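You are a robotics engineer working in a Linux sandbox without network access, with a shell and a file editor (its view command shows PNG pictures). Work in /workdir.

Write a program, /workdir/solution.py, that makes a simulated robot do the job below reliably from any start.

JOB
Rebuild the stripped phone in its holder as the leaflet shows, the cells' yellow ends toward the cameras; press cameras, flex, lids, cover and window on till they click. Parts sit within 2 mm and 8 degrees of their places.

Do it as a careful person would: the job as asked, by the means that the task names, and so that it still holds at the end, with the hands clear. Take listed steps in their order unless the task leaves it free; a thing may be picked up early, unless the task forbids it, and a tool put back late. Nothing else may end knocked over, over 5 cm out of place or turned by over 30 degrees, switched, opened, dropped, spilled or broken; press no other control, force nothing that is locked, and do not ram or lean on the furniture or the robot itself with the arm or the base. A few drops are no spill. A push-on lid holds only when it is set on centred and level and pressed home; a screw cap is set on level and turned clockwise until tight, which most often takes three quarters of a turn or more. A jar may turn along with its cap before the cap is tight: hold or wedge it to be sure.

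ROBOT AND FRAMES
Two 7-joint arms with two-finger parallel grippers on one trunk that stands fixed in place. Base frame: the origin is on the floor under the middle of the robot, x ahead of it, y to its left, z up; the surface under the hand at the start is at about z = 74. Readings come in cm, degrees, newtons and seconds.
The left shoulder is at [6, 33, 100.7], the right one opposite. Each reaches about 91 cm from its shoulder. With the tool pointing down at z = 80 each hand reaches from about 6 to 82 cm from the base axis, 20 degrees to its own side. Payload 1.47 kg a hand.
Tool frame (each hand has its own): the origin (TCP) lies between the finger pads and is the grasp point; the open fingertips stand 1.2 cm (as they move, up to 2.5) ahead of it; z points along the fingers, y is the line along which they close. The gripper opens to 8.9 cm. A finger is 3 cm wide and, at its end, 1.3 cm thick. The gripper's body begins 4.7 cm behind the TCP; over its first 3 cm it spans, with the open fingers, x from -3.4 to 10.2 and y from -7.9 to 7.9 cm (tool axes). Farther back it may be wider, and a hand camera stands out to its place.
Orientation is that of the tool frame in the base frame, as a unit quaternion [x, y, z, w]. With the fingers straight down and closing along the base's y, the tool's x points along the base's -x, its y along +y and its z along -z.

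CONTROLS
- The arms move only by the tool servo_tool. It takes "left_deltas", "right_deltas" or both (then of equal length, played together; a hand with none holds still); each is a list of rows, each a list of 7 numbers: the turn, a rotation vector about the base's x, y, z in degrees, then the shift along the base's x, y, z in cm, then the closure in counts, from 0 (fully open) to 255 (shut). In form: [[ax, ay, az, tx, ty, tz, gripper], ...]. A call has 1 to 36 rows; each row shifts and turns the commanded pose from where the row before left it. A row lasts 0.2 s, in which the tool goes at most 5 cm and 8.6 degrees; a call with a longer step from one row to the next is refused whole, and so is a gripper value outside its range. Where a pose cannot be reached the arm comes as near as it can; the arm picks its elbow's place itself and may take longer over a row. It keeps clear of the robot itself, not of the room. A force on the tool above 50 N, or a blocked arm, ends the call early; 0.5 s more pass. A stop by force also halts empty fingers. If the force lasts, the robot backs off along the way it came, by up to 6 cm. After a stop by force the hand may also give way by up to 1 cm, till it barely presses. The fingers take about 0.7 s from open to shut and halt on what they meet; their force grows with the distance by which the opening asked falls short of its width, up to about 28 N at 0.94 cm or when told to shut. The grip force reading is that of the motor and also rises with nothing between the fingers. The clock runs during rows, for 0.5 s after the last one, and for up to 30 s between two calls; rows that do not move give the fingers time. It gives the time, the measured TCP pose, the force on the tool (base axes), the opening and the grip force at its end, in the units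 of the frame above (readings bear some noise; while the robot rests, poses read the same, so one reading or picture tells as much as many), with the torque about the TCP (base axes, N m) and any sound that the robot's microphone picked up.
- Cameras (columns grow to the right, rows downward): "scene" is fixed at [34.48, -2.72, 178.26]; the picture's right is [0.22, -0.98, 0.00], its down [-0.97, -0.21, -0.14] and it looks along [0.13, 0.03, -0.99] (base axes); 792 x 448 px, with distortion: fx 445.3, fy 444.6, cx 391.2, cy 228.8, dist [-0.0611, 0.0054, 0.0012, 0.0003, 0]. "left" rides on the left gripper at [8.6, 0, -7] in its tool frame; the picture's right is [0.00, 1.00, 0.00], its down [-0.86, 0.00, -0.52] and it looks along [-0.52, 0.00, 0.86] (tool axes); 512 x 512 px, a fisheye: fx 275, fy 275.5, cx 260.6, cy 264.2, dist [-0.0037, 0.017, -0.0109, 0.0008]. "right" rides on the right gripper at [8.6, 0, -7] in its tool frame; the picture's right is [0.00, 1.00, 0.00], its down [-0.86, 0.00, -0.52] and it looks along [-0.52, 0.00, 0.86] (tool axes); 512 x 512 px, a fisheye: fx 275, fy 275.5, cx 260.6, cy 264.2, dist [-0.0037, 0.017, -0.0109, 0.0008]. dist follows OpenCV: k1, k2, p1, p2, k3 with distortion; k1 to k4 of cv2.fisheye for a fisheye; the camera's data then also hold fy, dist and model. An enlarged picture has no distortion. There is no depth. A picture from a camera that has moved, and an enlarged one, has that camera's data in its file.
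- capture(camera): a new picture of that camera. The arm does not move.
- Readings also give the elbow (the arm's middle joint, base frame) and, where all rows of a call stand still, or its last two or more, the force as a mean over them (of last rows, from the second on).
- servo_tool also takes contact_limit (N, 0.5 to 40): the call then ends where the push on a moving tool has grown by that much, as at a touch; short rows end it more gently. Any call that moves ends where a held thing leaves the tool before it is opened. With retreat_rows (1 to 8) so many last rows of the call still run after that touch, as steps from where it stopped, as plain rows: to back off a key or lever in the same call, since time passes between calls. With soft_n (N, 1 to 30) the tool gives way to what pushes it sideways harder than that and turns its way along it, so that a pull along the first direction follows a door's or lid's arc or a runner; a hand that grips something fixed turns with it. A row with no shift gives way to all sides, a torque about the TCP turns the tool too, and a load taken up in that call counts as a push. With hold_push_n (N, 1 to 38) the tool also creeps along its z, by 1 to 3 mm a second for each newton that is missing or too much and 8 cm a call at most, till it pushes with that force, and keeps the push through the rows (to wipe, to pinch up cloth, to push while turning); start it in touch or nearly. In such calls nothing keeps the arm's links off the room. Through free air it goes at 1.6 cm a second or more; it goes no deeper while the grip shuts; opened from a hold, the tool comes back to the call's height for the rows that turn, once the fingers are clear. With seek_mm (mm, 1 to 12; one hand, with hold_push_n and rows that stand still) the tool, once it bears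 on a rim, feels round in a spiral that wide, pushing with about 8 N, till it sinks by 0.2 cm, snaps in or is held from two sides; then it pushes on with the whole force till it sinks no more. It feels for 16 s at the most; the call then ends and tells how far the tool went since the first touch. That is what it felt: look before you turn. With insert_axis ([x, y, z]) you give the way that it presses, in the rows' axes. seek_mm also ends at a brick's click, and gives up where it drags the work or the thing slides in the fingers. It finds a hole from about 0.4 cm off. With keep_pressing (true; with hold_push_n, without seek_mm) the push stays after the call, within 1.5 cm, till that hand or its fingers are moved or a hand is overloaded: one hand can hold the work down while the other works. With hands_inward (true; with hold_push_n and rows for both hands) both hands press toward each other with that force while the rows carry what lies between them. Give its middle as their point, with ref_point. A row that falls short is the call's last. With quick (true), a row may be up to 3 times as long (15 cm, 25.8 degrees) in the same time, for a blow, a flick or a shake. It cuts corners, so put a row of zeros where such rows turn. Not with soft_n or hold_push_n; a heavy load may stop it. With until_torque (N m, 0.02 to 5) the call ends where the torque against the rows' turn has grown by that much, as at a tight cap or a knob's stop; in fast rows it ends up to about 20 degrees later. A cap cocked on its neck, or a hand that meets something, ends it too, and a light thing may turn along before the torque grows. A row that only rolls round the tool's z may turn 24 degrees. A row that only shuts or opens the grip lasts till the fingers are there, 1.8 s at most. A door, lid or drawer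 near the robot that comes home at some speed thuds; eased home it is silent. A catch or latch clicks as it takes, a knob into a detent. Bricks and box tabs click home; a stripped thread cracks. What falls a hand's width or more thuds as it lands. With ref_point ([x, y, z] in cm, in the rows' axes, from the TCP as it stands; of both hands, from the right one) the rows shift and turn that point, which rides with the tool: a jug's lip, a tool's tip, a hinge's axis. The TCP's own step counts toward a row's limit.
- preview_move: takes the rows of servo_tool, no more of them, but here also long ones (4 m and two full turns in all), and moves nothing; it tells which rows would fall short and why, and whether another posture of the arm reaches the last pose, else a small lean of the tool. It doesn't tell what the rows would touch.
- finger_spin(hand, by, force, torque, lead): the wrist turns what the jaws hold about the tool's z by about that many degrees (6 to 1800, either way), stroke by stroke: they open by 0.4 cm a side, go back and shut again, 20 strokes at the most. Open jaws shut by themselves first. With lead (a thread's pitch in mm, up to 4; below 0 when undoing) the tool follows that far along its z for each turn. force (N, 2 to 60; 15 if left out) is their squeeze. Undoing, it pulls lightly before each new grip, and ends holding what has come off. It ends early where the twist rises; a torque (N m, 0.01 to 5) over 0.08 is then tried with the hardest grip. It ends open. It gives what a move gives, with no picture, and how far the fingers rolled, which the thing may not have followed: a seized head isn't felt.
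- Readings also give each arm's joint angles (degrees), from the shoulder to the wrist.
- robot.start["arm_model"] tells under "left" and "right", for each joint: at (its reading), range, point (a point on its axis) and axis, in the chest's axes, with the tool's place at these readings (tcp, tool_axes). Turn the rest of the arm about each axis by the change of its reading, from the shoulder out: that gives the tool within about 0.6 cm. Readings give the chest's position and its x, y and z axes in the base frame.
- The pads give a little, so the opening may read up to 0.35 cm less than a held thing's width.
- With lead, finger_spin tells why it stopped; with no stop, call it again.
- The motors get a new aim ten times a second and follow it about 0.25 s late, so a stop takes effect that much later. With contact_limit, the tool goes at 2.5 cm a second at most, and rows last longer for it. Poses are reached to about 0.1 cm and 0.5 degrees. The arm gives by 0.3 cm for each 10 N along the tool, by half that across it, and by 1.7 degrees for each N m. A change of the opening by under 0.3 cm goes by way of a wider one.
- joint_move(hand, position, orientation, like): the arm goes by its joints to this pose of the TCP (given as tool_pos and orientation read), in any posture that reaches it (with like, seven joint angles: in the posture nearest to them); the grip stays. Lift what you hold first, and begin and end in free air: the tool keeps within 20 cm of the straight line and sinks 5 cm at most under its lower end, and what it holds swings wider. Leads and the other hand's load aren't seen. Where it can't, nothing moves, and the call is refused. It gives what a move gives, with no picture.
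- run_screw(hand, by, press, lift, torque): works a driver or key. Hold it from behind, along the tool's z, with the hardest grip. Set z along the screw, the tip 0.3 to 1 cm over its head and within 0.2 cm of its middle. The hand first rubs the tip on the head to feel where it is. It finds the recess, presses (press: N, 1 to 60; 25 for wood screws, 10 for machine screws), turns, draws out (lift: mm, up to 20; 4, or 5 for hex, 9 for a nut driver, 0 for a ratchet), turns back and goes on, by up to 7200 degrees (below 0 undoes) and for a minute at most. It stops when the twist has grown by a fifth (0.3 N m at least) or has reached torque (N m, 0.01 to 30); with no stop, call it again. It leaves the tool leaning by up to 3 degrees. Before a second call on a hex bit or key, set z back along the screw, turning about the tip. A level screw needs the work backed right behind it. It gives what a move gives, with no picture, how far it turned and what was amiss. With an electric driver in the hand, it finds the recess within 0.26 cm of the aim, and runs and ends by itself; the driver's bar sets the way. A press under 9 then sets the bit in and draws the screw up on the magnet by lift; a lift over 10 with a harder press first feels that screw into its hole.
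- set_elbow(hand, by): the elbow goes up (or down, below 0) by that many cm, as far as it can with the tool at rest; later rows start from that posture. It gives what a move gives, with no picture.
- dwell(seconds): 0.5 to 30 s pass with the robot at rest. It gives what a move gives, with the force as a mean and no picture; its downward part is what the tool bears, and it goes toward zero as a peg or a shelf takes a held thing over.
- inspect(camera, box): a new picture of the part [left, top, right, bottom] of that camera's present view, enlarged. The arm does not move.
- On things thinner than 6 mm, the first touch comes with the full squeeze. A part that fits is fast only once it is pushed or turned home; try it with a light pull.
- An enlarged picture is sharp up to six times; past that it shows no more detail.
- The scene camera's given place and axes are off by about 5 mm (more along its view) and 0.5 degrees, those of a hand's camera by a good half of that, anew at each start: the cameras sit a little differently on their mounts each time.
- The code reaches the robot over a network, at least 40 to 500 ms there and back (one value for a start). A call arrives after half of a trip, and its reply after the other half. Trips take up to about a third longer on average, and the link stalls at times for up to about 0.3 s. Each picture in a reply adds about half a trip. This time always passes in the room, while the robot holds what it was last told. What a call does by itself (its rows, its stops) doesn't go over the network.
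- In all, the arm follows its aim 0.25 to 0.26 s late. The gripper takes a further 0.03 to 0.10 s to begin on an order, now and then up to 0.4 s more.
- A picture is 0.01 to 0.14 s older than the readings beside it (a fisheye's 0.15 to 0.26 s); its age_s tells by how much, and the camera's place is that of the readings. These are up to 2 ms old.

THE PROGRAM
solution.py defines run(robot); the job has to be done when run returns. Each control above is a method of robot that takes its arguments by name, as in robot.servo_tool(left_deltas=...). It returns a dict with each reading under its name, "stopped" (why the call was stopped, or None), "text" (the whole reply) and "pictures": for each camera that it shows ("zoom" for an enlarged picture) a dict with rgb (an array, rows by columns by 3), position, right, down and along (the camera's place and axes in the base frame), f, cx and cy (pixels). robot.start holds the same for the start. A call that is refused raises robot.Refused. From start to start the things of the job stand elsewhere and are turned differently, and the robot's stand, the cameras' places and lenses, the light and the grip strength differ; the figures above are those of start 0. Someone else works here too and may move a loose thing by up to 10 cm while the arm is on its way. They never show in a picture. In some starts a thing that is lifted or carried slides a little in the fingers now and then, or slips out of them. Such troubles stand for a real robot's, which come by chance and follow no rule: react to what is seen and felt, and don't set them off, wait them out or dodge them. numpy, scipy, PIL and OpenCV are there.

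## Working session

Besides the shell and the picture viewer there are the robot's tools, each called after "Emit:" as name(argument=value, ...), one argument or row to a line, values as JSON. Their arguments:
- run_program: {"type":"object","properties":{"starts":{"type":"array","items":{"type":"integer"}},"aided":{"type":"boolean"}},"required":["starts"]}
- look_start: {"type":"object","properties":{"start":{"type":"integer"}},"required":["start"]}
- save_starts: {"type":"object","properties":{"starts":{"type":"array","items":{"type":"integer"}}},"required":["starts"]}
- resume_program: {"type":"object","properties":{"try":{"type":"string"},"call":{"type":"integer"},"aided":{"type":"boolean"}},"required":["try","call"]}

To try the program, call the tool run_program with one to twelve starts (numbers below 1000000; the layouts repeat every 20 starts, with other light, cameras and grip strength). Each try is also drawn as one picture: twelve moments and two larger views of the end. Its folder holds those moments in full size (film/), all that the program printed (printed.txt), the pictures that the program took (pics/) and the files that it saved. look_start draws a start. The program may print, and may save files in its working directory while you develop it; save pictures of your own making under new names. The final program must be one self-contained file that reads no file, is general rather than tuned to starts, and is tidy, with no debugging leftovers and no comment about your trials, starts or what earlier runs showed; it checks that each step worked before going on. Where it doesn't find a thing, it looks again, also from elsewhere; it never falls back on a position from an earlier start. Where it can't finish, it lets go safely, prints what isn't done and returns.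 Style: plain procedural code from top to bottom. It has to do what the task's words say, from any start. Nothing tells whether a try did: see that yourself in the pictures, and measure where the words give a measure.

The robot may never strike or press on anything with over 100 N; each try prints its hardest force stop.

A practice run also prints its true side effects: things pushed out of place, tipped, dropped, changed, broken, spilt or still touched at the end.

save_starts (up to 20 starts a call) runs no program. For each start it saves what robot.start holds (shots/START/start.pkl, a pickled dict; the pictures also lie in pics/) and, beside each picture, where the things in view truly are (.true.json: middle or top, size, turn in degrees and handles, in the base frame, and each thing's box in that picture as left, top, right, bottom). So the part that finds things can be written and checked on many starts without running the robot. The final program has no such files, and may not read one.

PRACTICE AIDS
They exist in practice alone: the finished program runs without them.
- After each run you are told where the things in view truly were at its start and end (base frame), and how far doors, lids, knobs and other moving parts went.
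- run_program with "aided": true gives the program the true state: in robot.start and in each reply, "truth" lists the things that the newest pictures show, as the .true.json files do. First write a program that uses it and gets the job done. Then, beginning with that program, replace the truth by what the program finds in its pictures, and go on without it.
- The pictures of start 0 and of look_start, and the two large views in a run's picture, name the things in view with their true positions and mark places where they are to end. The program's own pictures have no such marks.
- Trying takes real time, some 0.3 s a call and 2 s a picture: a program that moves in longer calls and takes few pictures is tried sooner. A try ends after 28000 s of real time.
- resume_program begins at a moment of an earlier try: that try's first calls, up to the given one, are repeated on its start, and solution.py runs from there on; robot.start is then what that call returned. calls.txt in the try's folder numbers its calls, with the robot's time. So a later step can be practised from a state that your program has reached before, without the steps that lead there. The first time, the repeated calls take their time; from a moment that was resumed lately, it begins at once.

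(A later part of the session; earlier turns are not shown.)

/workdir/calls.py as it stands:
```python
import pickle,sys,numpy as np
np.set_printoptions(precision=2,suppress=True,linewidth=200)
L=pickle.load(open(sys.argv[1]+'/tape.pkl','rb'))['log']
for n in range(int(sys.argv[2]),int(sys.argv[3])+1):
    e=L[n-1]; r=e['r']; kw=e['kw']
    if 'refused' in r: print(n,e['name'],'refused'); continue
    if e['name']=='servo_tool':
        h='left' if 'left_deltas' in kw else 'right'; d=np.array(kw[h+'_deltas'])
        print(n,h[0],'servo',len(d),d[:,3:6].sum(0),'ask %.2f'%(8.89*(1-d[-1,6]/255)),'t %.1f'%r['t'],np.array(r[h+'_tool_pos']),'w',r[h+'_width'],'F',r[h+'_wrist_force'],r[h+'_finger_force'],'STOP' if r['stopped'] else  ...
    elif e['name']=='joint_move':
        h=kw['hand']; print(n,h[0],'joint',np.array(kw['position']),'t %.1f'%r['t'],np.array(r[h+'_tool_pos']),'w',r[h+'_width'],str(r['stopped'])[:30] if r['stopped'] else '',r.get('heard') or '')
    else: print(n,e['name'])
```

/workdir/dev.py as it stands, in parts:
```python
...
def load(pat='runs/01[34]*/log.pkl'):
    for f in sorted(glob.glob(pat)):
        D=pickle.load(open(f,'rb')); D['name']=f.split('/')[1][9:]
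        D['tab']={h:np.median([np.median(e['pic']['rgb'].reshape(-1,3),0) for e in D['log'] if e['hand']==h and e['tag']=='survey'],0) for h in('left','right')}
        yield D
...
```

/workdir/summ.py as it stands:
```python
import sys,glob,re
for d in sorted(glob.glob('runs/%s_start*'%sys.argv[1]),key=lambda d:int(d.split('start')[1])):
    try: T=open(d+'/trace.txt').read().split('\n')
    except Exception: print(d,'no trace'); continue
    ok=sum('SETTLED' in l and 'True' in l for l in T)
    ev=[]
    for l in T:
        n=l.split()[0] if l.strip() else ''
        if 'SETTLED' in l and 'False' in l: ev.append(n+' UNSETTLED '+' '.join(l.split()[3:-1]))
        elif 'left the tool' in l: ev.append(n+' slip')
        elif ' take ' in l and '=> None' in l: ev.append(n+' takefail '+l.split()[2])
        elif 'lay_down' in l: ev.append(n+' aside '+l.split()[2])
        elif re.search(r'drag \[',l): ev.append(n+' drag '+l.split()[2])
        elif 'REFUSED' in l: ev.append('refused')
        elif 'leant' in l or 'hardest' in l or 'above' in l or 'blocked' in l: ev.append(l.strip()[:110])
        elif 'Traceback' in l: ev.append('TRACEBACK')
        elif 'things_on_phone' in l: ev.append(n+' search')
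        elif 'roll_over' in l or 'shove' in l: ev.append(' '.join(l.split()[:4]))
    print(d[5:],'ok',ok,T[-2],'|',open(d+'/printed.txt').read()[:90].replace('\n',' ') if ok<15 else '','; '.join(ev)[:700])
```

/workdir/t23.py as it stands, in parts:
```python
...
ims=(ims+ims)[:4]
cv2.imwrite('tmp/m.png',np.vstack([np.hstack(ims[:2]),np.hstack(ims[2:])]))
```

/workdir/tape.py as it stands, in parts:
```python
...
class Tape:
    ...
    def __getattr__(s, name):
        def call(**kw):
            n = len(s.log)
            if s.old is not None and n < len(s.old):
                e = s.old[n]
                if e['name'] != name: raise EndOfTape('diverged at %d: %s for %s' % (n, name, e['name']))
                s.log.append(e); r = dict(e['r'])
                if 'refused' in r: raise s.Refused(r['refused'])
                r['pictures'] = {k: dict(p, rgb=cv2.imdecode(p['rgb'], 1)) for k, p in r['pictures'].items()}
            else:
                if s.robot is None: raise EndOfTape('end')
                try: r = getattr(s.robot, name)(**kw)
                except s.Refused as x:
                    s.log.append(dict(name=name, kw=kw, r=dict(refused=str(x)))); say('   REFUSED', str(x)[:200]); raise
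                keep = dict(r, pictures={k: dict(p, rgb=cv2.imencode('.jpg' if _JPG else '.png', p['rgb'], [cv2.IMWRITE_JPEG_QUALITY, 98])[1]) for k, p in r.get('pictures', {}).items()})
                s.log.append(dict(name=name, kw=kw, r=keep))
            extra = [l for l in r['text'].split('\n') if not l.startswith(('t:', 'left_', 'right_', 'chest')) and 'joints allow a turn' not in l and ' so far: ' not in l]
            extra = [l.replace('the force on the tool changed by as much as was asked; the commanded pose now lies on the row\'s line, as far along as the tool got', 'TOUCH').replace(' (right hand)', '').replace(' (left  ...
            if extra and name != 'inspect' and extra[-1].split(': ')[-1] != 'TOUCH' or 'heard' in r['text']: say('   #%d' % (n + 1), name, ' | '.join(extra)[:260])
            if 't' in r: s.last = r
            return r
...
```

Emit:
run_program(
  starts=[41,42,43,46,47,49,50,51,52,53,55,57],
)

```text
start 41: the program ran to its end; ended at 1170 s after 672 calls; force stops 0; side effects: none; picture: runs/022_start41/film.png
truly, at the start (base frame, cm): battery cell middle [45.7, 0.6, 74.3], turned -35.0 degrees; battery cell middle [49.7, 8.9, 74.3], turned -89.0 degrees; earpiece middle [38.4, 15.0, 74.3], turned 98.0 degrees; main board middle [61.0, -7.9, 74.3], turned -18.0 degrees; usb board middle [35.9, -34.4, 74.3], turned -162.0 degrees; loudspeaker middle [53.3, -29.3, 74.3], turned -102.0 degrees; vibration motor middle [43.8, 12.9, 74.3], turned 42.0 degrees; front camera middle [24.4, -14.3, 74.3], turned 79.0 degrees; wide camera middle [22.6, 4.8, 74.4], turned -138.0 degrees; zoom camera middle [56.5, 0.5, 74.4], turned 8.0 degrees; flex bridge middle [30.3, -0.5, 74.3], turned -64.0 degrees; copper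 shield lid middle [45.9, -18.3, 74.2], turned -41.0 degrees; speaker lid middle [41.9, -22.8, 74.2], turned 89.0 degrees; teal back cover middle [41.7, -43.7, 74.5], turned -108.0 degrees; camera window middle [49.6, -42.5, 74.8], turned -50.0 degrees; parts rest middle [53.5, -10.0, 74.5], turned -90.0 degrees
truly, at the end (base frame, cm): battery cell middle [37.6, -11.3, 76.9], turned -90.0 degrees; battery cell middle [37.5, -8.6, 76.9], turned -90.0 degrees; earpiece middle [44.1, -10.2, 76.9], turned 90.0 degrees; main board middle [42.0, -10.9, 76.9], turned -90.0 degrees; usb board middle [33.5, -9.9, 76.9], turned -90.0 degrees; loudspeaker middle [33.5, -11.8, 76.9], turned -90.0 degrees; vibration motor middle [33.3, -8.0, 76.9], turned 40.0 degrees; front camera middle [44.1, -12.0, 76.9], turned 90.0 degrees; wide camera middle [43.8, -8.2, 77.0], turned 0.0 degrees; zoom camera middle [42.1, -8.2, 77.0], turned -90.0 degrees; flex bridge middle [37.5, -10.0, 77.1], turned -90.0 degrees; copper shield lid middle [42.2, -11.2, 77.1], turned 90.0 degrees; speaker lid middle [33.5, -11.8, 77.1], turned 90.0 degrees; teal back cover middle [38.5, -10.0, 77.1], turned -90.0 degrees; camera window middle [43.0, -8.2, 77.6], turned 90.0 degrees; laminating mould middle [33.0, 52.5, 76.6], turned -90.0 degrees
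cpu 41 calls 672 t 1170

start 42: the program ran to its end; ended at 1646 s after 832 calls; force stops 0; side effects: none; picture: runs/022_start42/film.png
truly, at the start (base frame, cm): battery cell middle [32.6, -5.9, 74.3], turned 158.0 degrees; battery cell middle [54.2, 9.7, 74.3], turned 156.0 degrees; earpiece middle [42.7, -19.9, 74.3], turned -108.0 degrees; main board middle [36.5, 8.0, 74.3], turned 42.0 degrees; usb board middle [49.4, -19.2, 74.3], turned -86.0 degrees; loudspeaker middle [39.1, -19.8, 74.3], turned 69.0 degrees; vibration motor middle [54.7, -5.8, 74.3], turned 47.0 degrees; front camera middle [58.3, -23.0, 74.3], turned -33.0 degrees; wide camera middle [36.9, 3.2, 74.4], turned 42.0 degrees; zoom camera middle [61.4, 12.6, 74.4], turned 102.0 degrees; flex bridge middle [33.8, -34.6, 74.3], turned -29.0 degrees; speaker lid middle [58.9, -16.9, 75.3], turned 64.0 degrees; teal back cover middle [47.1, -33.1, 74.8], turned 80.0 degrees; camera window middle [45.8, -35.0, 74.2], turned -162.0 degrees; thumb nut middle [58.0, 27.7, 74.8], turned 90.0 degrees; end guide middle [44.2, 32.5, 75.1], turned -88.0 degrees
truly, at the end (base frame, cm): battery cell middle [42.6, -11.4, 76.9], turned -90.0 degrees; battery cell middle [42.6, -8.6, 76.9], turned -90.0 degrees; earpiece middle [49.1, -10.2, 76.9], turned -89.0 degrees; main board middle [46.9, -11.0, 76.9], turned -90.0 degrees; usb board middle [38.5, -9.8, 76.9], turned -90.0 degrees; loudspeaker middle [38.5, -11.8, 76.9], turned 91.0 degrees; vibration motor middle [38.3, -8.0, 76.9], turned 83.0 degrees; front camera middle [49.1, -12.0, 76.9], turned 1.0 degrees; wide camera middle [48.8, -8.2, 77.0], turned -180.0 degrees; zoom camera middle [47.1, -8.2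, 77.0], turned -2.0 degrees; flex bridge middle [42.5, -10.0, 77.1], turned -90.0 degrees; copper shield lid middle [52.6, -35.5, 74.2], turned 81.0 degrees; speaker lid middle [38.5, -11.8, 77.1], turned 90.0 degrees; teal back cover middle [46.6, -34.0, 74.8], turned 90.0 degrees; laminating mould middle [38.0, 52.5, 76.6], turned -90.0 degrees; bare display middle [56.3, 60.5, 75.2], turned -88.0 degrees
Stopped: the copper lid could not be fitted. Not done: copper lid, cover, window
cpu 55 calls 832 t 1646

start 43: the program ran to its end; ended at 966 s after 606 calls; force stops 0; side effects: none; picture: runs/022_start43/film.png
truly, at the start (base frame, cm): battery cell middle [39.6, 10.3, 74.3], turned -26.0 degrees; battery cell middle [70.2, 19.6, 74.3], turned 175.0 degrees; earpiece middle [58.0, 9.8, 74.3], turned 116.0 degrees; main board middle [35.1, -1.2, 74.3], turned -137.0 degrees; usb board middle [33.9, -29.3, 74.3], turned 150.0 degrees; loudspeaker middle [54.6, 11.6, 74.3], turned 162.0 degrees; vibration motor middle [37.0, -12.5, 74.3], turned 6.0 degrees; front camera middle [69.4, 2.2, 74.3], turned -97.0 degrees; wide camera middle [69.4, 8.7, 74.4], turned 9.0 degrees; zoom camera middle [43.2, 3.8, 74.4], turned 137.0 degrees; flex bridge middle [69.7, -14.8, 74.3], turned 21.0 degrees; copper shield lid middle [61.8, 11.9, 74.2], turned 13.0 degrees; speaker lid middle [73.8, 9.1, 74.2], turned 91.0 degrees; teal back cover middle [55.0, -27.9, 74.5], turned -107.0 degrees; camera window middle [43.6, -17.1, 74.2], turned 117.0 degrees; end guide middle [43.0, 37.6, 75.1], turned -94.0 degrees
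truly, at the end (base frame, cm): battery cell middle [47.6, -3.6, 76.9], turned -90.0 degrees; battery cell middle [47.5, -6.3, 76.9], turned -90.0 degrees; earpiece middle [54.1, -5.2, 76.9], turned 89.0 degrees; main board middle [51.9, -6.0, 76.9], turned -90.0 degrees; usb board middle [43.5, -4.8, 76.9], turned -90.0 degrees; loudspeaker middle [43.5, -6.8, 76.9], turned -90.0 degrees; vibration motor middle [43.3, -3.0, 76.9], turned 38.0 degrees; wide camera middle [53.8, -3.2, 77.0], turned -90.0 degrees; zoom camera middle [52.1, -3.2, 77.0], turned 90.0 degrees; flex bridge middle [47.5, -5.0, 77.1], turned -90.0 degrees; copper shield lid middle [52.1, -6.3, 77.1], turned 91.0 degrees; speaker lid middle [43.5, -6.8, 77.1], turned -90.0 degrees; teal back cover middle [48.5, -5.0, 77.1], turned -90.0 degrees; camera window middle [52.9, -3.1, 77.6], turned 90.0 degrees; laminating mould middle [43.0, 57.5, 76.6], turned -90.0 degrees; end guide middle [36.8, 37.5, 75.1], turned -87.0 degrees
cpu 36 calls 606 t 965

start 46: the program ran to its end; ended at 703 s after 501 calls; force stops 0; side effects: none; picture: runs/022_start46/film.png
truly, at the start (base frame, cm): battery cell middle [41.3, 19.5, 74.3], turned 40.0 degrees; battery cell middle [52.9, 5.0, 74.3], turned 4.0 degrees; earpiece middle [47.9, 7.9, 74.3], turned -76.0 degrees; main board middle [48.8, 13.5, 74.3], turned 176.0 degrees; usb board middle [41.9, -22.5, 74.3], turned 170.0 degrees; loudspeaker middle [51.9, -24.1, 74.3], turned -114.0 degrees; vibration motor middle [64.5, -14.8, 74.3], turned -37.0 degrees; front camera middle [46.5, 3.1, 74.3], turned -178.0 degrees; wide camera middle [36.9, -0.1, 74.4], turned -124.0 degrees; zoom camera middle [51.2, 17.0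, 74.4], turned 177.0 degrees; flex bridge middle [58.9, -26.9, 74.3], turned 114.0 degrees; copper shield lid middle [50.7, 25.7, 74.2], turned -58.0 degrees; speaker lid middle [52.1, -7.6, 74.8], turned 178.0 degrees; teal back cover middle [38.6, -35.3, 74.5], turned -39.0 degrees; camera window middle [62.7, 7.4, 74.2], turned -59.0 degrees; end guide middle [44.2, 32.5, 75.1], turned -88.0 degrees
truly, at the end (base frame, cm): battery cell middle [42.6, -8.6, 76.9], turned -89.0 degrees; battery cell middle [42.5, -11.4, 76.9], turned -90.0 degrees; earpiece middle [49.1, -10.2, 76.9], turned -90.0 degrees; main board middle [46.9, -11.0, 76.9], turned -90.0 degrees; usb board middle [38.5, -9.9, 76.9], turned -90.0 degrees; loudspeaker middle [52.2, -23.4, 74.3], turned -112.0 degrees; vibration motor middle [38.3, -8.0, 76.9], turned -113.0 degrees; front camera middle [49.1, -12.0, 76.9], turned -89.0 degrees; wide camera middle [48.8, -8.2, 77.0], turned 89.0 degrees; zoom camera middle [47.1, -8.2, 77.0], turned 1.0 degrees; flex bridge middle [58.9, -26.9, 74.3], turned 114.0 degrees; copper shield lid middle [50.7, 25.7, 74.2], turned -58.0 degrees; speaker lid middle [49.9, -22.6, 74.2], turned 97.0 degrees; teal back cover middle [38.6, -35.3, 74.5], turned -39.0 degrees; camera window middle [62.7, 7.4, 74.2], turned -59.0 degrees; laminating mould middle [38.0, 52.5, 76.6], turned -90.0 degrees
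Stopped: the loudspeaker could not be fitted. Not done: loudspeaker, flex, speaker lid, copper lid, cover, window
cpu 32 calls 501 t 703

start 47: the program ran to its end; ended at 1107 s after 786 calls; force stops 0; side effects: none; picture: runs/022_start47/film.png
truly, at the start (base frame, cm): battery cell middle [31.5, -31.3, 74.3], turned -97.0 degrees; battery cell middle [47.8, 10.5, 74.3], turned 113.0 degrees; earpiece middle [28.3, 6.6, 74.3], turned 168.0 degrees; main board middle [32.0, 20.9, 74.3], turned 14.0 degrees; usb board middle [46.1, -20.1, 74.3], turned -136.0 degrees; loudspeaker middle [37.2, -25.2, 74.3], turned -57.0 degrees; vibration motor middle [27.5, -38.7, 74.3], turned 33.0 degrees; front camera middle [31.5, 13.5, 74.3], turned 98.0 degrees; wide camera middle [59.1, 3.0, 74.4], turned 103.0 degrees; zoom camera middle [51.7, 4.4, 74.4], turned -133.0 degrees; flex bridge middle [58.5, -23.4, 74.3], turned -155.0 degrees; copper shield lid middle [51.0, -21.3, 74.2], turned 18.0 degrees; speaker lid middle [59.5, 14.7, 74.2], turned 139.0 degrees; teal back cover middle [44.8, -37.4, 74.5], turned -134.0 degrees; camera window middle [31.7, -6.2, 75.4], turned 134.0 degrees; phone leaflet middle [73.7, -14.2, 87.3], turned -92.0 degrees
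truly, at the end (base frame, cm): battery cell middle [37.6, -8.6, 76.9], turned -90.0 degrees; battery cell middle [37.6, -11.4, 76.9], turned -90.0 degrees; earpiece middle [44.1, -10.2, 76.9], turned -90.0 degrees; main board middle [41.9, -11.0, 76.9], turned -90.0 degrees; usb board middle [33.5, -9.8, 76.9], turned -90.0 degrees; loudspeaker middle [33.5, -11.9, 76.9], turned -90.0 degrees; vibration motor middle [33.3, -8.0, 76.9], turned 55.0 degrees; front camera middle [44.1, -12.0, 76.9], turned 91.0 degrees; wide camera middle [43.8, -8.2, 77.0], turned -180.0 degrees; zoom camera middle [42.1, -8.2, 77.0], turned -180.0 degrees; flex bridge middle [37.5, -10.0, 77.1], turned 90.0 degrees; copper shield lid middle [42.1, -11.3, 77.1], turned 90.0 degrees; speaker lid middle [33.5, -11.9, 77.1], turned -90.0 degrees; teal back cover middle [38.5, -10.0, 77.1], turned -90.0 degrees; camera window middle [42.9, -8.1, 77.6], turned 90.0 degrees; laminating mould middle [33.0, 52.5, 76.6], turned -90.0 degrees
cpu 44 calls 786 t 1106

start 49: the program ran to its end; ended at 963 s after 609 calls; force stops 0; side effects: none; picture: runs/022_start49/film.png
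truly, at the start (base frame, cm): battery cell middle [59.1, 10.1, 74.3], turned 53.0 degrees; battery cell middle [37.6, -17.7, 74.3], turned 8.0 degrees; earpiece middle [35.6, -24.3, 74.3], turned 115.0 degrees; main board middle [53.5, 2.0, 74.3], turned 8.0 degrees; usb board middle [40.5, -24.0, 74.3], turned 67.0 degrees; loudspeaker middle [42.2, -2.2, 74.3], turned 141.0 degrees; vibration motor middle [35.1, -7.5, 74.3], turned -153.0 degrees; front camera middle [67.4, -3.8, 74.3], turned 143.0 degrees; wide camera middle [45.0, 10.1, 74.4], turned -11.0 degrees; zoom camera middle [42.0, 4.8, 74.4], turned 128.0 degrees; flex bridge middle [42.2, -31.5, 74.3], turned -87.0 degrees; copper shield lid middle [41.9, -41.4, 74.7], turned 118.0 degrees; speaker lid middle [56.8, -11.8, 75.1], turned 103.0 degrees; teal back cover middle [49.1, -40.3, 74.5], turned -107.0 degrees; camera window middle [54.3, -26.2, 74.2], turned -164.0 degrees; parts rest middle [63.5, -15.0, 74.5], turned -90.0 degrees
truly, at the end (base frame, cm): battery cell middle [47.6, -13.6, 76.9], turned -90.0 degrees; battery cell middle [47.5, -16.4, 76.9], turned -90.0 degrees; earpiece middle [54.1, -15.2, 76.9], turned -90.0 degrees; main board middle [52.0, -15.9, 76.9], turned -90.0 degrees; usb board middle [43.5, -14.8, 76.9], turned -90.0 degrees; loudspeaker middle [43.5, -16.8, 76.9], turned 91.0 degrees; vibration motor middle [43.3, -13.0, 76.9], turned 169.0 degrees; wide camera middle [53.7, -13.2, 77.0], turned 90.0 degrees; zoom camera middle [52.1, -13.2, 77.0], turned 90.0 degrees; flex bridge middle [47.5, -15.0, 77.1], turned -90.0 degrees; copper shield lid middle [52.2, -16.2, 77.1], turned -90.0 degrees; speaker lid middle [43.5, -16.8, 77.1], turned 90.0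 degrees; teal back cover middle [48.5, -15.0, 77.1], turned -90.0 degrees; camera window middle [53.0, -13.2, 77.6], turned -90.0 degrees; laminating mould middle [43.0, 47.5, 76.6], turned -90.0 degrees; parts rest middle [63.5, -15.0, 74.5], turned -90.0 degrees
cpu 39 calls 609 t 963

start 50: the program ran to its end; ended at 452 s after 246 calls; force stops 0; side effects: none; picture: runs/022_start50/film.png
truly, at the start (base frame, cm): battery cell middle [35.1, -21.8, 74.3], turned -180.0 degrees; battery cell middle [37.7, 11.1, 74.3], turned 112.0 degrees; earpiece middle [37.4, 20.8, 74.3], turned 18.0 degrees; main board middle [55.4, 19.5, 74.3], turned -39.0 degrees; usb board middle [32.4, -15.3, 74.3], turned 135.0 degrees; loudspeaker middle [31.4, 3.7, 74.3], turned -88.0 degrees; vibration motor middle [46.5, 17.4, 74.3], turned -50.0 degrees; front camera middle [32.5, -5.1, 74.3], turned 46.0 degrees; wide camera middle [42.0, 1.6, 74.4], turned -99.0 degrees; zoom camera middle [43.1, 7.3, 74.4], turned -9.0 degrees; flex bridge middle [49.9, -17.0, 74.9], turned -174.0 degrees; copper shield lid middle [29.8, -20.3, 74.2], turned -106.0 degrees; speaker lid middle [50.1, -18.6, 74.2], turned -12.0 degrees; teal back cover middle [47.8, -30.0, 74.5], turned -132.0 degrees; camera window middle [57.9, -37.4, 74.2], turned 164.0 degrees; thumb nut middle [58.0, 27.7, 74.8], turned 90.0 degrees
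truly, at the end (base frame, cm): battery cell middle [34.9, -22.0, 74.3], turned 175.0 degrees; battery cell middle [42.5, -8.6, 76.9], turned -90.0 degrees; earpiece middle [37.4, 20.8, 74.3], turned 18.0 degrees; main board middle [55.4, 19.5, 74.3], turned -39.0 degrees; usb board middle [32.4, -15.3, 74.3], turned 135.0 degrees; loudspeaker middle [31.4, 3.7, 74.3], turned -88.0 degrees; vibration motor middle [46.5, 17.4, 74.3], turned -50.0 degrees; front camera middle [32.5, -5.1, 74.3], turned 46.0 degrees; wide camera middle [42.0, 1.6, 74.4], turned -99.0 degrees; zoom camera middle [43.1, 7.3, 74.4], turned -9.0 degrees; flex bridge middle [34.7, -28.0, 74.3], turned 90.0 degrees; copper shield lid middle [29.8, -20.3, 74.2], turned -106.0 degrees; speaker lid middle [50.1, -18.6, 74.2], turned -12.0 degrees; teal back cover middle [47.8, -30.0, 74.5], turned -132.0 degrees; camera window middle [57.9, -37.4, 74.2], turned 164.0 degrees; laminating mould middle [38.0, 52.5, 76.6], turned -90.0 degrees
Stopped: the right cell could not be fitted. Not done: right cell, front camera, earpiece, usb board, main board, zoom camera, wide camera, motor, loudspeaker, flex, speaker lid, copper lid, cover, window
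cpu 28 calls 246 t 452

start 51: the program ran to its end; ended at 988 s after 572 calls; force stops 0; side effects: none; picture: runs/022_start51/film.png
truly, at the start (base frame, cm): battery cell middle [24.1, -11.7, 74.3], turned 170.0 degrees; battery cell middle [48.4, 6.6, 74.3], turned 92.0 degrees; earpiece middle [62.2, -1.6, 74.3], turned 135.0 degrees; main board middle [33.8, 4.1, 74.3], turned -10.0 degrees; usb board middle [40.7, 7.6, 74.3], turned -102.0 degrees; loudspeaker middle [45.1, -17.7, 74.3], turned -37.0 degrees; wide camera middle [26.0, -3.3, 74.4], turned -79.0 degrees; zoom camera middle [36.6, 16.3, 74.4], turned -98.0 degrees; flex bridge middle [33.5, -19.2, 74.3], turned -173.0 degrees; copper shield lid middle [45.2, -10.6, 74.9], turned -83.0 degrees; speaker lid middle [50.5, -19.3, 74.2], turned 158.0 degrees; teal back cover middle [32.2, -32.3, 74.5], turned -17.0 degrees; camera window middle [41.3, 21.8, 74.2], turned -137.0 degrees; thumb nut middle [53.0, 32.7, 74.8], turned 90.0 degrees; end guide middle [39.2, 37.5, 75.1], turned -88.0 degrees; end guide middle [45.4, 37.5, 75.1], turned -92.0 degrees
truly, at the end (base frame, cm): battery cell middle [37.5, -3.6, 76.9], turned -90.0 degrees; battery cell middle [37.4, -3.7, 77.4], turned -90.0 degrees; earpiece middle [62.2, -1.6, 74.3], turned 135.0 degrees; main board middle [33.8, 4.1, 74.3], turned -10.0 degrees; usb board middle [40.7, 7.6, 74.3], turned -102.0 degrees; loudspeaker middle [45.1, -17.7, 74.3], turned -37.0 degrees; wide camera middle [26.0, -3.3, 74.4], turned -79.0 degrees; zoom camera middle [36.6, 16.3, 74.4], turned -98.0 degrees; flex bridge middle [33.5, -19.2, 74.3], turned -173.0 degrees; copper shield lid middle [39.6, -16.9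, 74.2], turned 178.0 degrees; speaker lid middle [50.5, -19.3, 74.2], turned 158.0 degrees; teal back cover middle [32.2, -32.3, 74.5], turned -17.0 degrees; camera window middle [41.3, 21.8, 74.2], turned -137.0 degrees; laminating mould middle [33.0, 57.5, 76.6], turned -90.0 degrees; cover glass middle [51.3, 56.5, 75.2], turned -92.0 degrees; bare display middle [51.3, 65.5, 75.2], turned -88.0 degrees
Stopped: the left cell could not be fitted. Not done: left cell, right cell, front camera, earpiece, usb board, main board, zoom camera, wide camera, motor, loudspeaker, flex, speaker lid, copper lid, cover, window
cpu 38 calls 572 t 988

start 52: the program ran to its end; ended at 962 s after 641 calls; force stops 0; side effects: none; picture: runs/022_start52/film.png
truly, at the start (base frame, cm): battery cell middle [36.0, 26.7, 74.3], turned -107.0 degrees; battery cell middle [34.4, 6.3, 74.3], turned -145.0 degrees; earpiece middle [40.4, 18.1, 74.3], turned -77.0 degrees; main board middle [35.4, -13.9, 74.3], turned 116.0 degrees; usb board middle [51.7, -18.5, 74.3], turned 32.0 degrees; loudspeaker middle [58.4, -16.1, 74.3], turned -101.0 degrees; vibration motor middle [43.6, -16.4, 74.3], turned -95.0 degrees; front camera middle [51.1, 21.4, 74.3], turned 35.0 degrees; wide camera middle [49.5, 7.5, 74.4], turned -27.0 degrees; zoom camera middle [50.2, 12.4, 74.4], turned 103.0 degrees; flex bridge middle [50.0, -24.9, 74.3], turned -135.0 degrees; copper shield lid middle [36.8, 24.4, 74.6], turned 90.0 degrees; speaker lid middle [44.4, -17.8, 74.5], turned 8.0 degrees; teal back cover middle [51.4, -35.0, 74.5], turned 73.0 degrees; camera window middle [35.8, -27.7, 74.2], turned 82.0 degrees; phone leaflet middle [78.0, -17.1, 87.3],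 turned -81.0 degrees
truly, at the end (base frame, cm): battery cell middle [42.5, -3.6, 76.9], turned -90.0 degrees; battery cell middle [42.5, -6.4, 76.9], turned -90.0 degrees; earpiece middle [49.1, -5.2, 76.9], turned -90.0 degrees; main board middle [47.0, -5.9, 76.9], turned -90.0 degrees; usb board middle [38.5, -4.8, 76.9], turned -90.0 degrees; loudspeaker middle [38.5, -6.8, 76.9], turned 90.0 degrees; vibration motor middle [38.3, -3.0, 76.9], turned -124.0 degrees; wide camera middle [48.7, -3.2, 77.0], turned 90.0 degrees; zoom camera middle [47.0, -3.2, 77.0], turned 91.0 degrees; flex bridge middle [42.5, -5.0, 77.1], turned -90.0 degrees; copper shield lid middle [47.2, -6.2, 77.1], turned -90.0 degrees; speaker lid middle [38.5, -6.8, 77.1], turned 90.0 degrees; teal back cover middle [43.5, -5.0, 77.1], turned -90.0 degrees; camera window middle [47.9, -3.2, 77.6], turned -90.0 degrees; laminating mould middle [38.0, 57.5, 76.6], turned -90.0 degrees; end guide middle [31.8, 37.5, 75.1], turned -87.0 degrees
cpu 43 calls 641 t 962

start 53: the program ran to its end; ended at 893 s after 483 calls; force stops 0; side effects: none; picture: runs/022_start53/film.png
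truly, at the start (base frame, cm): battery cell middle [26.7, 25.4, 74.3], turned -85.0 degrees; battery cell middle [24.5, 2.1, 74.3], turned 52.0 degrees; earpiece middle [51.7, 5.4, 74.3], turned 105.0 degrees; main board middle [35.6, -18.4, 74.3], turned 22.0 degrees; usb board middle [34.9, 13.3, 74.6], turned -9.0 degrees; loudspeaker middle [39.1, 7.4, 74.3], turned 134.0 degrees; vibration motor middle [47.9, 4.7, 74.3], turned -117.0 degrees; front camera middle [43.9, 21.9, 74.3], turned 97.0 degrees; wide camera middle [39.4, 25.6, 74.4], turned -135.0 degrees; zoom camera middle [43.4, 3.3, 74.4], turned -31.0 degrees; flex bridge middle [50.4, 11.8, 74.3], turned -25.0 degrees; copper shield lid middle [60.2, 2.3, 74.2], turned -159.0 degrees; speaker lid middle [33.2, 12.8, 74.2], turned 81.0 degrees; teal back cover middle [49.8, -28.7, 74.5], turned 15.0 degrees; camera window middle [45.0, 17.2, 74.2], turned -160.0 degrees; parts rest middle [53.5, -5.0, 74.5], turned -90.0 degrees
truly, at the end (base frame, cm): battery cell middle [37.6, -3.6, 76.9], turned -90.0 degrees; battery cell middle [37.6, -6.3, 76.9], turned -90.0 degrees; earpiece middle [51.7, 5.4, 74.3], turned 105.0 degrees; main board middle [35.6, -18.4, 74.3], turned 22.0 degrees; usb board middle [38.5, 17.5, 74.3], turned 0.0 degrees; loudspeaker middle [39.1, 7.4, 74.3], turned 134.0 degrees; vibration motor middle [47.9, 4.7, 74.3], turned -117.0 degrees; front camera middle [50.1, -0.9, 74.4], turned 123.0 degrees; wide camera middle [39.4, 25.6, 74.4], turned -135.0 degrees; zoom camera middle [43.4, 3.3, 74.4], turned -31.0 degrees; flex bridge middle [50.4, 11.8, 74.3], turned -25.0 degrees; copper shield lid middle [60.2, 2.3, 74.2], turned -159.0 degrees; speaker lid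 middle [33.2, 12.6, 74.2], turned 82.0 degrees; teal back cover middle [47.5, -29.0, 74.5], turned 90.0 degrees; camera window middle [45.0, 17.2, 74.2], turned -160.0 degrees; laminating mould middle [33.0, 57.5, 76.6], turned -90.0 degrees
Stopped: the front camera could not be fitted. Not done: front camera, earpiece, usb board, main board, zoom camera, wide camera, motor, loudspeaker, flex, speaker lid, copper lid, cover, window
cpu 65 calls 483 t 893

start 55: the program ran to its end; ended at 1052 s after 754 calls; force stops 0; side effects: none; picture: runs/022_start55/film.png
truly, at the start (base frame, cm): battery cell middle [34.3, 6.5, 74.3], turned 131.0 degrees; battery cell middle [44.1, -1.9, 74.3], turned 63.0 degrees; earpiece middle [35.2, 13.8, 74.3], turned 112.0 degrees; main board middle [29.4, -14.5, 74.3], turned -138.0 degrees; usb board middle [50.8, -27.5, 74.3], turned 114.0 degrees; loudspeaker middle [36.4, -6.5, 74.3], turned 35.0 degrees; vibration motor middle [35.6, -22.5, 74.3], turned 163.0 degrees; front camera middle [49.0, 3.2, 74.3], turned 125.0 degrees; wide camera middle [31.9, 0.0, 74.4], turned 98.0 degrees; zoom camera middle [53.6, -4.9, 74.4], turned -41.0 degrees; flex bridge middle [32.8, -43.5, 74.3], turned -16.0 degrees; copper shield lid middle [41.1, 4.8, 74.2], turned 53.0 degrees; speaker lid middle [40.9, 13.2, 74.2], turned 80.0 degrees; teal back cover middle [45.9, -41.7, 74.5], turned 133.0 degrees; camera window middle [34.3, 5.6, 74.8], turned -1.0 degrees; parts rest middle [58.5, -15.0, 74.5], turned -90.0 degrees
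truly, at the end (base frame, cm): battery cell middle [42.5, -13.6, 76.9], turned -90.0 degrees; battery cell middle [42.6, -16.3, 76.9], turned -90.0 degrees; earpiece middle [49.1, -15.2, 76.9], turned 90.0 degrees; main board middle [47.0, -15.9, 76.9], turned -90.0 degrees; usb board middle [38.5, -14.9, 76.9], turned -90.0 degrees; loudspeaker middle [38.5, -16.8, 76.9], turned -90.0 degrees; vibration motor middle [38.3, -13.0, 76.9], turned 156.0 degrees; wide camera middle [48.8, -13.2, 77.0], turned -90.0 degrees; zoom camera middle [47.1, -13.2, 77.0], turned -92.0 degrees; flex bridge middle [42.5, -15.0, 77.1], turned 90.0 degrees; copper shield lid middle [47.2, -16.2, 77.1], turned 90.0 degrees; speaker lid middle [38.5, -16.8, 77.1], turned 90.0 degrees; teal back cover middle [43.5, -15.0, 77.1], turned -90.0 degrees; camera window middle [47.9, -13.1, 77.6], turned -90.0 degrees; laminating mould middle [38.0, 47.5, 76.6], turned -90.0 degrees; parts rest middle [58.5, -15.0, 74.5], turned -90.0 degrees
cpu 46 calls 754 t 1052

start 57: the program ran to its end; ended at 1010 s after 620 calls; force stops 0; side effects: none; picture: runs/022_start57/film.png
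truly, at the start (base frame, cm): battery cell middle [61.7, 8.3, 74.3], turned -142.0 degrees; battery cell middle [59.4, 25.0, 74.3], turned 43.0 degrees; earpiece middle [35.9, 7.1, 74.5], turned -68.0 degrees; main board middle [39.3, 22.1, 74.3], turned -117.0 degrees; usb board middle [55.1, -16.9, 74.3], turned -53.0 degrees; loudspeaker middle [73.5, -3.4, 74.3], turned -92.0 degrees; vibration motor middle [41.6, -18.1, 74.3], turned 97.0 degrees; front camera middle [35.5, 1.4, 74.3], turned -32.0 degrees; wide camera middle [45.2, 10.5, 74.4], turned -169.0 degrees; zoom camera middle [46.8, -17.1, 74.4], turned 124.0 degrees; flex bridge middle [57.9, -29.4, 74.3], turned 172.0 degrees; copper shield lid middle [44.5, 4.9, 74.2], turned 126.0 degrees; speaker lid middle [41.1, -13.4, 74.2], turned 161.0 degrees; teal back cover middle [44.7, -31.1, 74.5], turned 34.0 degrees; camera window middle [34.1, 7.2, 74.2], turned 158.0 degrees; end guide middle [43.0, 37.6, 75.1], turned -94.0 degrees
truly, at the end (base frame, cm): battery cell middle [47.5, -3.6, 76.9], turned -90.0 degrees; battery cell middle [47.6, -6.4, 76.9], turned -90.0 degrees; earpiece middle [54.1, -5.2, 76.9], turned -90.0 degrees; main board middle [52.0, -5.9, 76.9], turned -90.0 degrees; usb board middle [43.5, -4.8, 76.9], turned -90.0 degrees; loudspeaker middle [43.5, -6.8, 76.9], turned 90.0 degrees; vibration motor middle [43.3, -3.0, 76.9], turned 79.0 degrees; front camera middle [54.1, -7.0, 76.9], turned 180.0 degrees; wide camera middle [53.8, -3.2, 77.0], turned 0.0 degrees; zoom camera middle [52.1, -3.2, 77.0], turned 90.0 degrees; flex bridge middle [47.5, -5.0, 77.1], turned 90.0 degrees; copper shield lid middle [52.2, -6.2, 77.1], turned 90.0 degrees; speaker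 lid middle [43.5, -6.8, 77.1], turned -90.0 degrees; teal back cover middle [48.5, -5.0, 77.1], turned -90.0 degrees; camera window middle [52.9, -3.2, 77.6], turned 90.0 degrees; laminating mould middle [43.0, 57.5, 76.6], turned -90.0 degrees
cpu 38 calls 620 t 1010
```

```bash
cd /workdir; python3 summ.py 022
```

```text
022_start41 ok 15 cpu 41 calls 672 t 1170 |  #96 aside window; #371 takefail motor; #382 search; #558 drag copper; #569 drag copper
022_start42 ok 12 cpu 55 calls 832 t 1646 | Stopped: the copper lid could not be fitted. Not done: copper lid, cover, window cpu 55 ca #100 aside speaker; #251 takefail main; #261 search; #347 aside wide; #573 search; #641 takefail copper; #653 search; #753 aside cover; #758 search; #828 aside cover
022_start43 ok 15 cpu 36 calls 606 t 965 |  
022_start46 ok 9 cpu 32 calls 501 t 703 | Stopped: the loudspeaker could not be fitted. Not done: loudspeaker, flex, speaker lid, co #76 slip; #80 aside speaker; #258 takefail main; #269 search; #412 takefail loudspeaker; #424 takefail loudspeaker; #436 takefail loudspeaker; #448 takefail loudspeaker; #460 takefail loudspeaker; #472 takefail loudspeaker; #484 takefail loudspeaker; #496 takefail loudspeaker
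022_start47 ok 15 cpu 44 calls 786 t 1106 |  #88 aside window; #651 drag copper; #677 slip; #680 search
022_start49 ok 15 cpu 39 calls 609 t 963 |  #90 aside speaker; #108 aside copper
022_start50 ok 1 cpu 28 calls 246 t 452 | Stopped: the right cell could not be fitted. Not done: right cell, front camera, earpiece, #93 aside flex; #137 slip; #139 search; #151 takefail cell; #166 takefail cell; #181 takefail cell; #196 takefail cell; #211 takefail cell; #226 takefail cell; #241 takefail cell
022_start51 ok 0 cpu 38 calls 572 t 988 | Stopped: the left cell could not be fitted. Not done: left cell, right cell, front camera, #86 aside copper; #179 UNSETTLED left cell; #220 drag left; #248 drag left; #258 drag left; #258 UNSETTLED left cell; #260 search; #279 aside cell; #328 drag left; #338 drag left; #358 drag left; #358 UNSETTLED left cell; #366 search; #384 aside cell; #435 drag left; #454 drag left; #464 drag left; #464 UNSETTLED left cell; #472 search; #491 aside cell; #541 drag left; #570 drag left; #570 UNSETTLED left cell
022_start52 ok 15 cpu 43 calls 641 t 962 |  #100 aside copper; #120 aside speaker
022_start53 ok 2 cpu 65 calls 483 t 893 | Stopped: the front camera could not be fitted. Not done: front camera, earpiece, usb board #89 aside usb; #169 slip; #175 search; #271 aside cover; #275 search; #367 takefail front; #382 search; #479 aside cover
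022_start55 ok 15 cpu 46 calls 754 t 1052 |  #87 aside window; #448 drag loudspeaker; #564 UNSETTLED speaker lid; #568 search; #592 aside speaker
022_start57 ok 15 cpu 38 calls 620 t 1010 |  #83 aside earpiece; #382 aside loudspeaker
```

```bash
cd /workdir; show(){ awk -v a=$2 -v b=$3 '{n=$1; sub("#","",n); if (n+0>=a && n+0<=b) print}' runs/$1/trace.txt | cut -c1-${4:-170}; }; declare -f show > sh.sh; echo == 50; show 022_start50 120 170; echo == 51;  show 022_start51 60 220; echo == 46; show 022_start46 62 84; show 022_start46 245 275; show 022_start46 400 425
```

```text
== 50
#122 sight_seated left cell [-0.05  0.04 -0.04] y-0.2 t0.9 0.83
#122 settle SETTLED left cell True
#125 lying_flat cell 0.74 [ 35.1 -21.7] -> [ 35.14 -21.84  73.96] y-89.7 t0.3 0.93
#135 take cell right take 270 put 270 off 0.00 w 5.4 room 0.55/0.36 depth 0.45 gap 0.09 lean 0 slant 0 => [ 0.08 -0.   -2.3 ] y90.1 t0.7 w 5.38 depth 0.45
   #137 joint_move stopped: the held thing left the tool; the commanded pose is now the measured one
#139 things_on_phone cell 0.41 [47.3 -8.1]
#142 lying_flat cell 0.41 [47.3 -8.1] -> [47.26 -8.09 75.33] y-179.7 t8.9 0.00
#144 lying_anyhow cell 2 views -> [47.   -8.5  75.85] y-180.0 t8.7 0.54
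#151 take cell right take 0 put None off 0.00 w 2.4 room -0.41/0.00 depth 0.49 gap 0.00 lean 0 slant 8 => None w 1.92
#157 lying_flat cell 1.54 [47.  -8.5] -> [45.02 -8.23 74.33] y-179.8 t0.5 0.53
#159 lying_anyhow cell 2 views -> [46.94 -8.44 76.19] y-178.4 t12.1 0.53
#166 take cell right take 0 put None off 0.00 w 2.4 room -0.08/0.00 depth 0.41 gap 0.00 lean 0 slant 4 => None w 1.93
== 51
#60 survey earpiece 0.87 [62.2 -1.6]; speaker lid 0.83 [ 50.4 -19.3]; flex 0.78 [ 33.4 -19.2]; loudspeaker 0.77 [ 45.1 -17.7]; cell 0.69 [48.4  6.6]; window 0.66 [41.3 21
#63 lying_flat copper lid 0.64 [ 45.  -10.5] -> [ 45.43 -10.88  73.77] y96.3 t0.2 0.47
#65 lying_anyhow copper lid 2 views -> [ 45.   -10.4   74.77] y7.1 t39.7 0.77
#68 lying_flat cell 0.50 [ 24.  -11.8] -> [ 24.04 -11.71  73.97] y-99.5 t0.4 0.92
#70 lying_flat cover 0.47 [ 32.2 -32.3] -> [ 32.18 -32.37  74.02] y73.5 t0.1 0.93
#78 take copper lid right take 270 put None off 0.00 w 1.7 room 0.10/0.00 depth 0.33 gap 0.00 lean 0 slant 0 => [-0.29 -0.   -2.53] y89.9 t39.7 w 1.79 depth 0.42
#86 lay_down copper lid 0.95 [ 39.7 -16.9]
#88 glance [31.81 -6.93 93.96] y180.0 t0.0
#91 lying_flat cell 1.92 [ 24.  -11.7] -> [ 23.96 -11.78  74.01] y-99.5 t0.5 0.96
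#99 take cell right take 270 put 270 off 0.00 w 5.4 room 0.55/0.36 depth 0.45 gap 0.09 lean 0 slant 0 => [-0.  -0.  -2.3] y90.0 t0.7 w 5.41 depth 0.45
#104 sight_held [-0.1  -0.04  0.32] y-0.0 t0.3 slid 0.03 0.70
#106 sight_held [0.1  0.07 0.5 ] y-0.1 t1.0 slid 0.03 0.62
#108 sight_held [-0.11 -0.04  0.33] y-0.1 t0.3 slid 0.03 0.71
#110 sight_held [0.01 0.14 0.47] y-0.0 t0.5 slid 0.02 0.71
#112 sight_held [-0.    0.13  0.43] y-0.0 t0.3 slid 0.03 0.71
#114 sight_held [ 0.06 -0.03  0.31] y0.1 t1.0 slid 0.01 0.71
#116 sight_held [-0.03 -0.17  0.11] y0.0 t0.4 slid 0.03 0.70
#118 sight_held [-0.01 -0.08  0.34] y-0.0 t0.3 slid 0.03 0.68
#120 sight_held [ 0.02 -0.03  0.39] y0.5 t1.1 slid 0.03 0.61
#122 sight_held [ 0.01 -0.03  0.14] y0.4 t0.3 slid 0.05 0.70
#129 sight_seated left cell [-0.02 -0.05  0.04] y-1.0 t6.6 0.70
#134 press left cell 0.0 12 drag None clicks 0
#138 sight_seated left cell [0.01 0.04 0.19] y-1.7 t3.5 0.73
#143 press left cell 0.0 24 drag None clicks 0
#147 sight_seated left cell [-0.01 -0.03  0.  ] y-0.6 t10.2 0.72
#152 press left cell 0.0 25 drag None clicks 0
#156 sight_seated left cell [0.05 0.07 0.24] y-1.4 t2.4 0.76
#161 press left cell 0.0 25 drag None clicks 0
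#165 sight_seated left cell [0.05 0.07 0.24] y-1.2 t2.6 0.76
#170 press left cell 0.0 25 drag None clicks 0
#174 sight_seated left cell [0.05 0.08 0.24] y-1.2 t2.6 0.76
#179 press left cell 0.0 25 drag None clicks 0
#179 settle SETTLED left cell False
#182 lying_flat cell 0.69 [48.4  6.6] -> [48.33  6.51 73.81] y-178.0 t0.1 0.91
#190 take cell right take 90 put 90 off 0.00 w 5.4 room 0.55/0.36 depth 0.45 gap 0.09 lean 0 slant 0 => [ 0.08  0.01 -2.28] y-90.3 t0.6 w 5.39 depth 0.47
#194 sight_held [-0.05  0.1   0.44] y-0.1 t0.4 slid 0.06 0.80
#196 sight_held [ 0.01 -0.03  0.45] y-0.1 t0.4 slid 0.04 0.82
#198 sight_held [0.03 0.01 0.43] y-0.1 t0.3 slid 0.05 0.83
#205 sight_seated left cell [-0.03 -0.07  0.51] y0.1 t1.0 0.86
#210 press left cell 0.0 12 drag None clicks 0
#214 sight_seated left cell [-0.05 -0.11  0.58] y-0.1 t9.9 0.69
#220 press left cell 0.0 3 drag [0.05 0.11 0.  ] clicks 0
== 46
#63 lying_anyhow speaker lid 2 views -> [51.94 -7.6  74.74] y88.5 t50.5 0.92
#65 lying_flat front camera 0.38 [46.3  3.2] -> [46.34  3.04 73.98] y1.9 t0.0 0.97
#73 take speaker lid right take 90 put None off -0.43 w 2.2 room -0.05/0.00 depth 0.34 gap 0.00 lean 0 slant 0 => [ 0.73 -0.   -2.43] y-89.8 t50.5 w 2.25 depth 0.46
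   #76 servo_tool stopped in row 1: the held thing left the tool; the commanded pose is now the measured one
#80 lay_down speaker lid 0.95 [ 50.5 -18.7]
#83 glance [ 36.87 -11.97  93.99] y180.0 t0.0
#246 sight_held [ 0.03 -0.    0.08] y0.0 t0.7 slid 0.04 0.70
#253 sight_seated usb board [ 0.01  0.02 -0.03] y-0.1 t0.6 0.94
#253 settle SETTLED usb board True
#255 lying_flat main board 0.62 [48.7 13.5] -> [48.77 13.41 74.01] y-93.6 t0.0 0.94
#258 take main board right take 0 put 0 off -0.25 w 1.9 room 0.40/0.35 depth 0.40 gap 0.04 lean 0 slant 0 => None w 2.41
#264 lying_flat main board 1.94 [48.8 13.4] -> [48.77 13.41 73.99] y-93.6 t0.0 0.00
#266 lying_anyhow main board 2 views -> [48.74 13.43 73.94] y-92.1 t0.9 0.01
#269 things_on_phone main board 0.16 [43.7 -8.5]
#274 glance [45.47  9.43 93.99] y-90.0 t0.0
#404 sight_seated motor [ 0.01 -0.03  0.04] y-0.1 t1.0 0.95
#404 settle SETTLED motor True
#406 lying_flat loudspeaker 0.55 [ 51.9 -24.1] -> [ 51.93 -24.36  74.  ] y158.7 t0.2 0.89
#412 take loudspeaker right take 0 put 180 off 0.38 w 1.4 room 0.50/0.00 depth 0.45 gap 0.45 lean 0 slant 0 => None w 0.84
#418 lying_flat loudspeaker 1.89 [ 51.9 -24.4] -> [ 52.1  -24.09  74.02] y158.7 t0.1 0.87
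#424 take loudspeaker right take 0 put 180 off 0.38 w 1.4 room 0.50/0.00 depth 0.45 gap 0.45 lean 0 slant 0 => None w 1.02
```

```bash
cd /workdir; export OMP_NUM_THREADS=1; cat > pics.py <<'E'
# pics.py run size n1 n2 ... : the taped pictures of those calls (turned so that the fingers are on top)
import pickle,sys,cv2,numpy as np
ims=[];size=int(sys.argv[1])
for a in sys.argv[2:]:
    if a.startswith('0'): L=pickle.load(open('runs/'+a+'/tape.pkl','rb'))['log']; nm=a[9:]; continue
    n=int(a)
    while L[n-1]['name']!='inspect': n-=1
    im=cv2.imdecode(L[n-1]['r']['pictures']['zoom']['rgb'],1)[::-1,::-1,::-1]
    im=cv2.resize(im,(size,size),interpolation=cv2.INTER_AREA); cv2.putText(im,'%s #%d'%(nm,n),(3,14),0,.5,(0,255,255),1); ims.append(im)
k=min(len(ims),1700//size)
while len(ims)%k: ims.append(ims[0]*0)
cv2.imwrite('tmp/m.png',np.vstack([np.hstack(ims[i:i+k]) for i in range(0,len(ims),k)]))
E
python3 pics.py 330 022_start50 139 144 022_start51 127 129 138 154 156 022_start46 406 410 418; python3 calls.py runs/022_start46 407 413;  python3 calls.py runs/022_start50 134 138
```

```text
407 r servo 1 [ 0.01 -0.25  0.  ] ask 1.90 t 574.4 [ 51.51 -24.27  81.56] w 1.93 F [-0.4, -0.1, 0.2] 0.1  
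408 r servo 10 [ 0.   0.  -4.1] ask 1.90 t 577.0 [ 51.52 -24.42  77.54] w 1.93 F [0.0, 0.7, -0.4] 0.1  
409 inspect
410 r servo 1 [-0.11  0.2   0.  ] ask 1.90 t 578.1 [ 51.52 -24.08  77.44] w 1.93 F [-0.3, -0.6, -0.9] 0.1  
411 r servo 15 [ 0.    0.   -1.37] ask 1.90 t 580.2 [ 51.49 -23.99  76.98] w 1.93 F [-0.3, 0.7, 0.3] 0.0 STOP 
412 r servo 8 [0. 0. 0.] ask 0.95 t 583.1 [ 51.46 -23.98  76.88] w 0.84 F [-0.1, -0.4, 0.8] 0.4  
413 r servo 3 [0. 0. 0.] ask 1.24 t 584.4 [ 51.47 -23.98  76.89] w 1.24 F [-0.6, 0.0, 1.1] 0.0  
134 r servo 5 [0.  0.  1.2] ask 4.95 t 261.9 [ 34.98 -21.71  77.41] w 5.38 F [-0.1, 0.2, 0.2] 15.8  
135 inspect
136 r servo 2 [0.   0.   4.31] ask 4.95 t 264.6 [ 34.98 -21.86  81.77] w 4.9 F [0.4, 0.1, -0.9] 0.2  
137 r joint [ 43.29 -18.53  81.59] t 265.7 [ 34.97 -21.86  81.76] w 4.9 stopped (right hand): the held 
138 r joint [ 34.9  -10.04  93.99] t 267.5 [ 34.96 -10.01  93.94] w 4.9  
```

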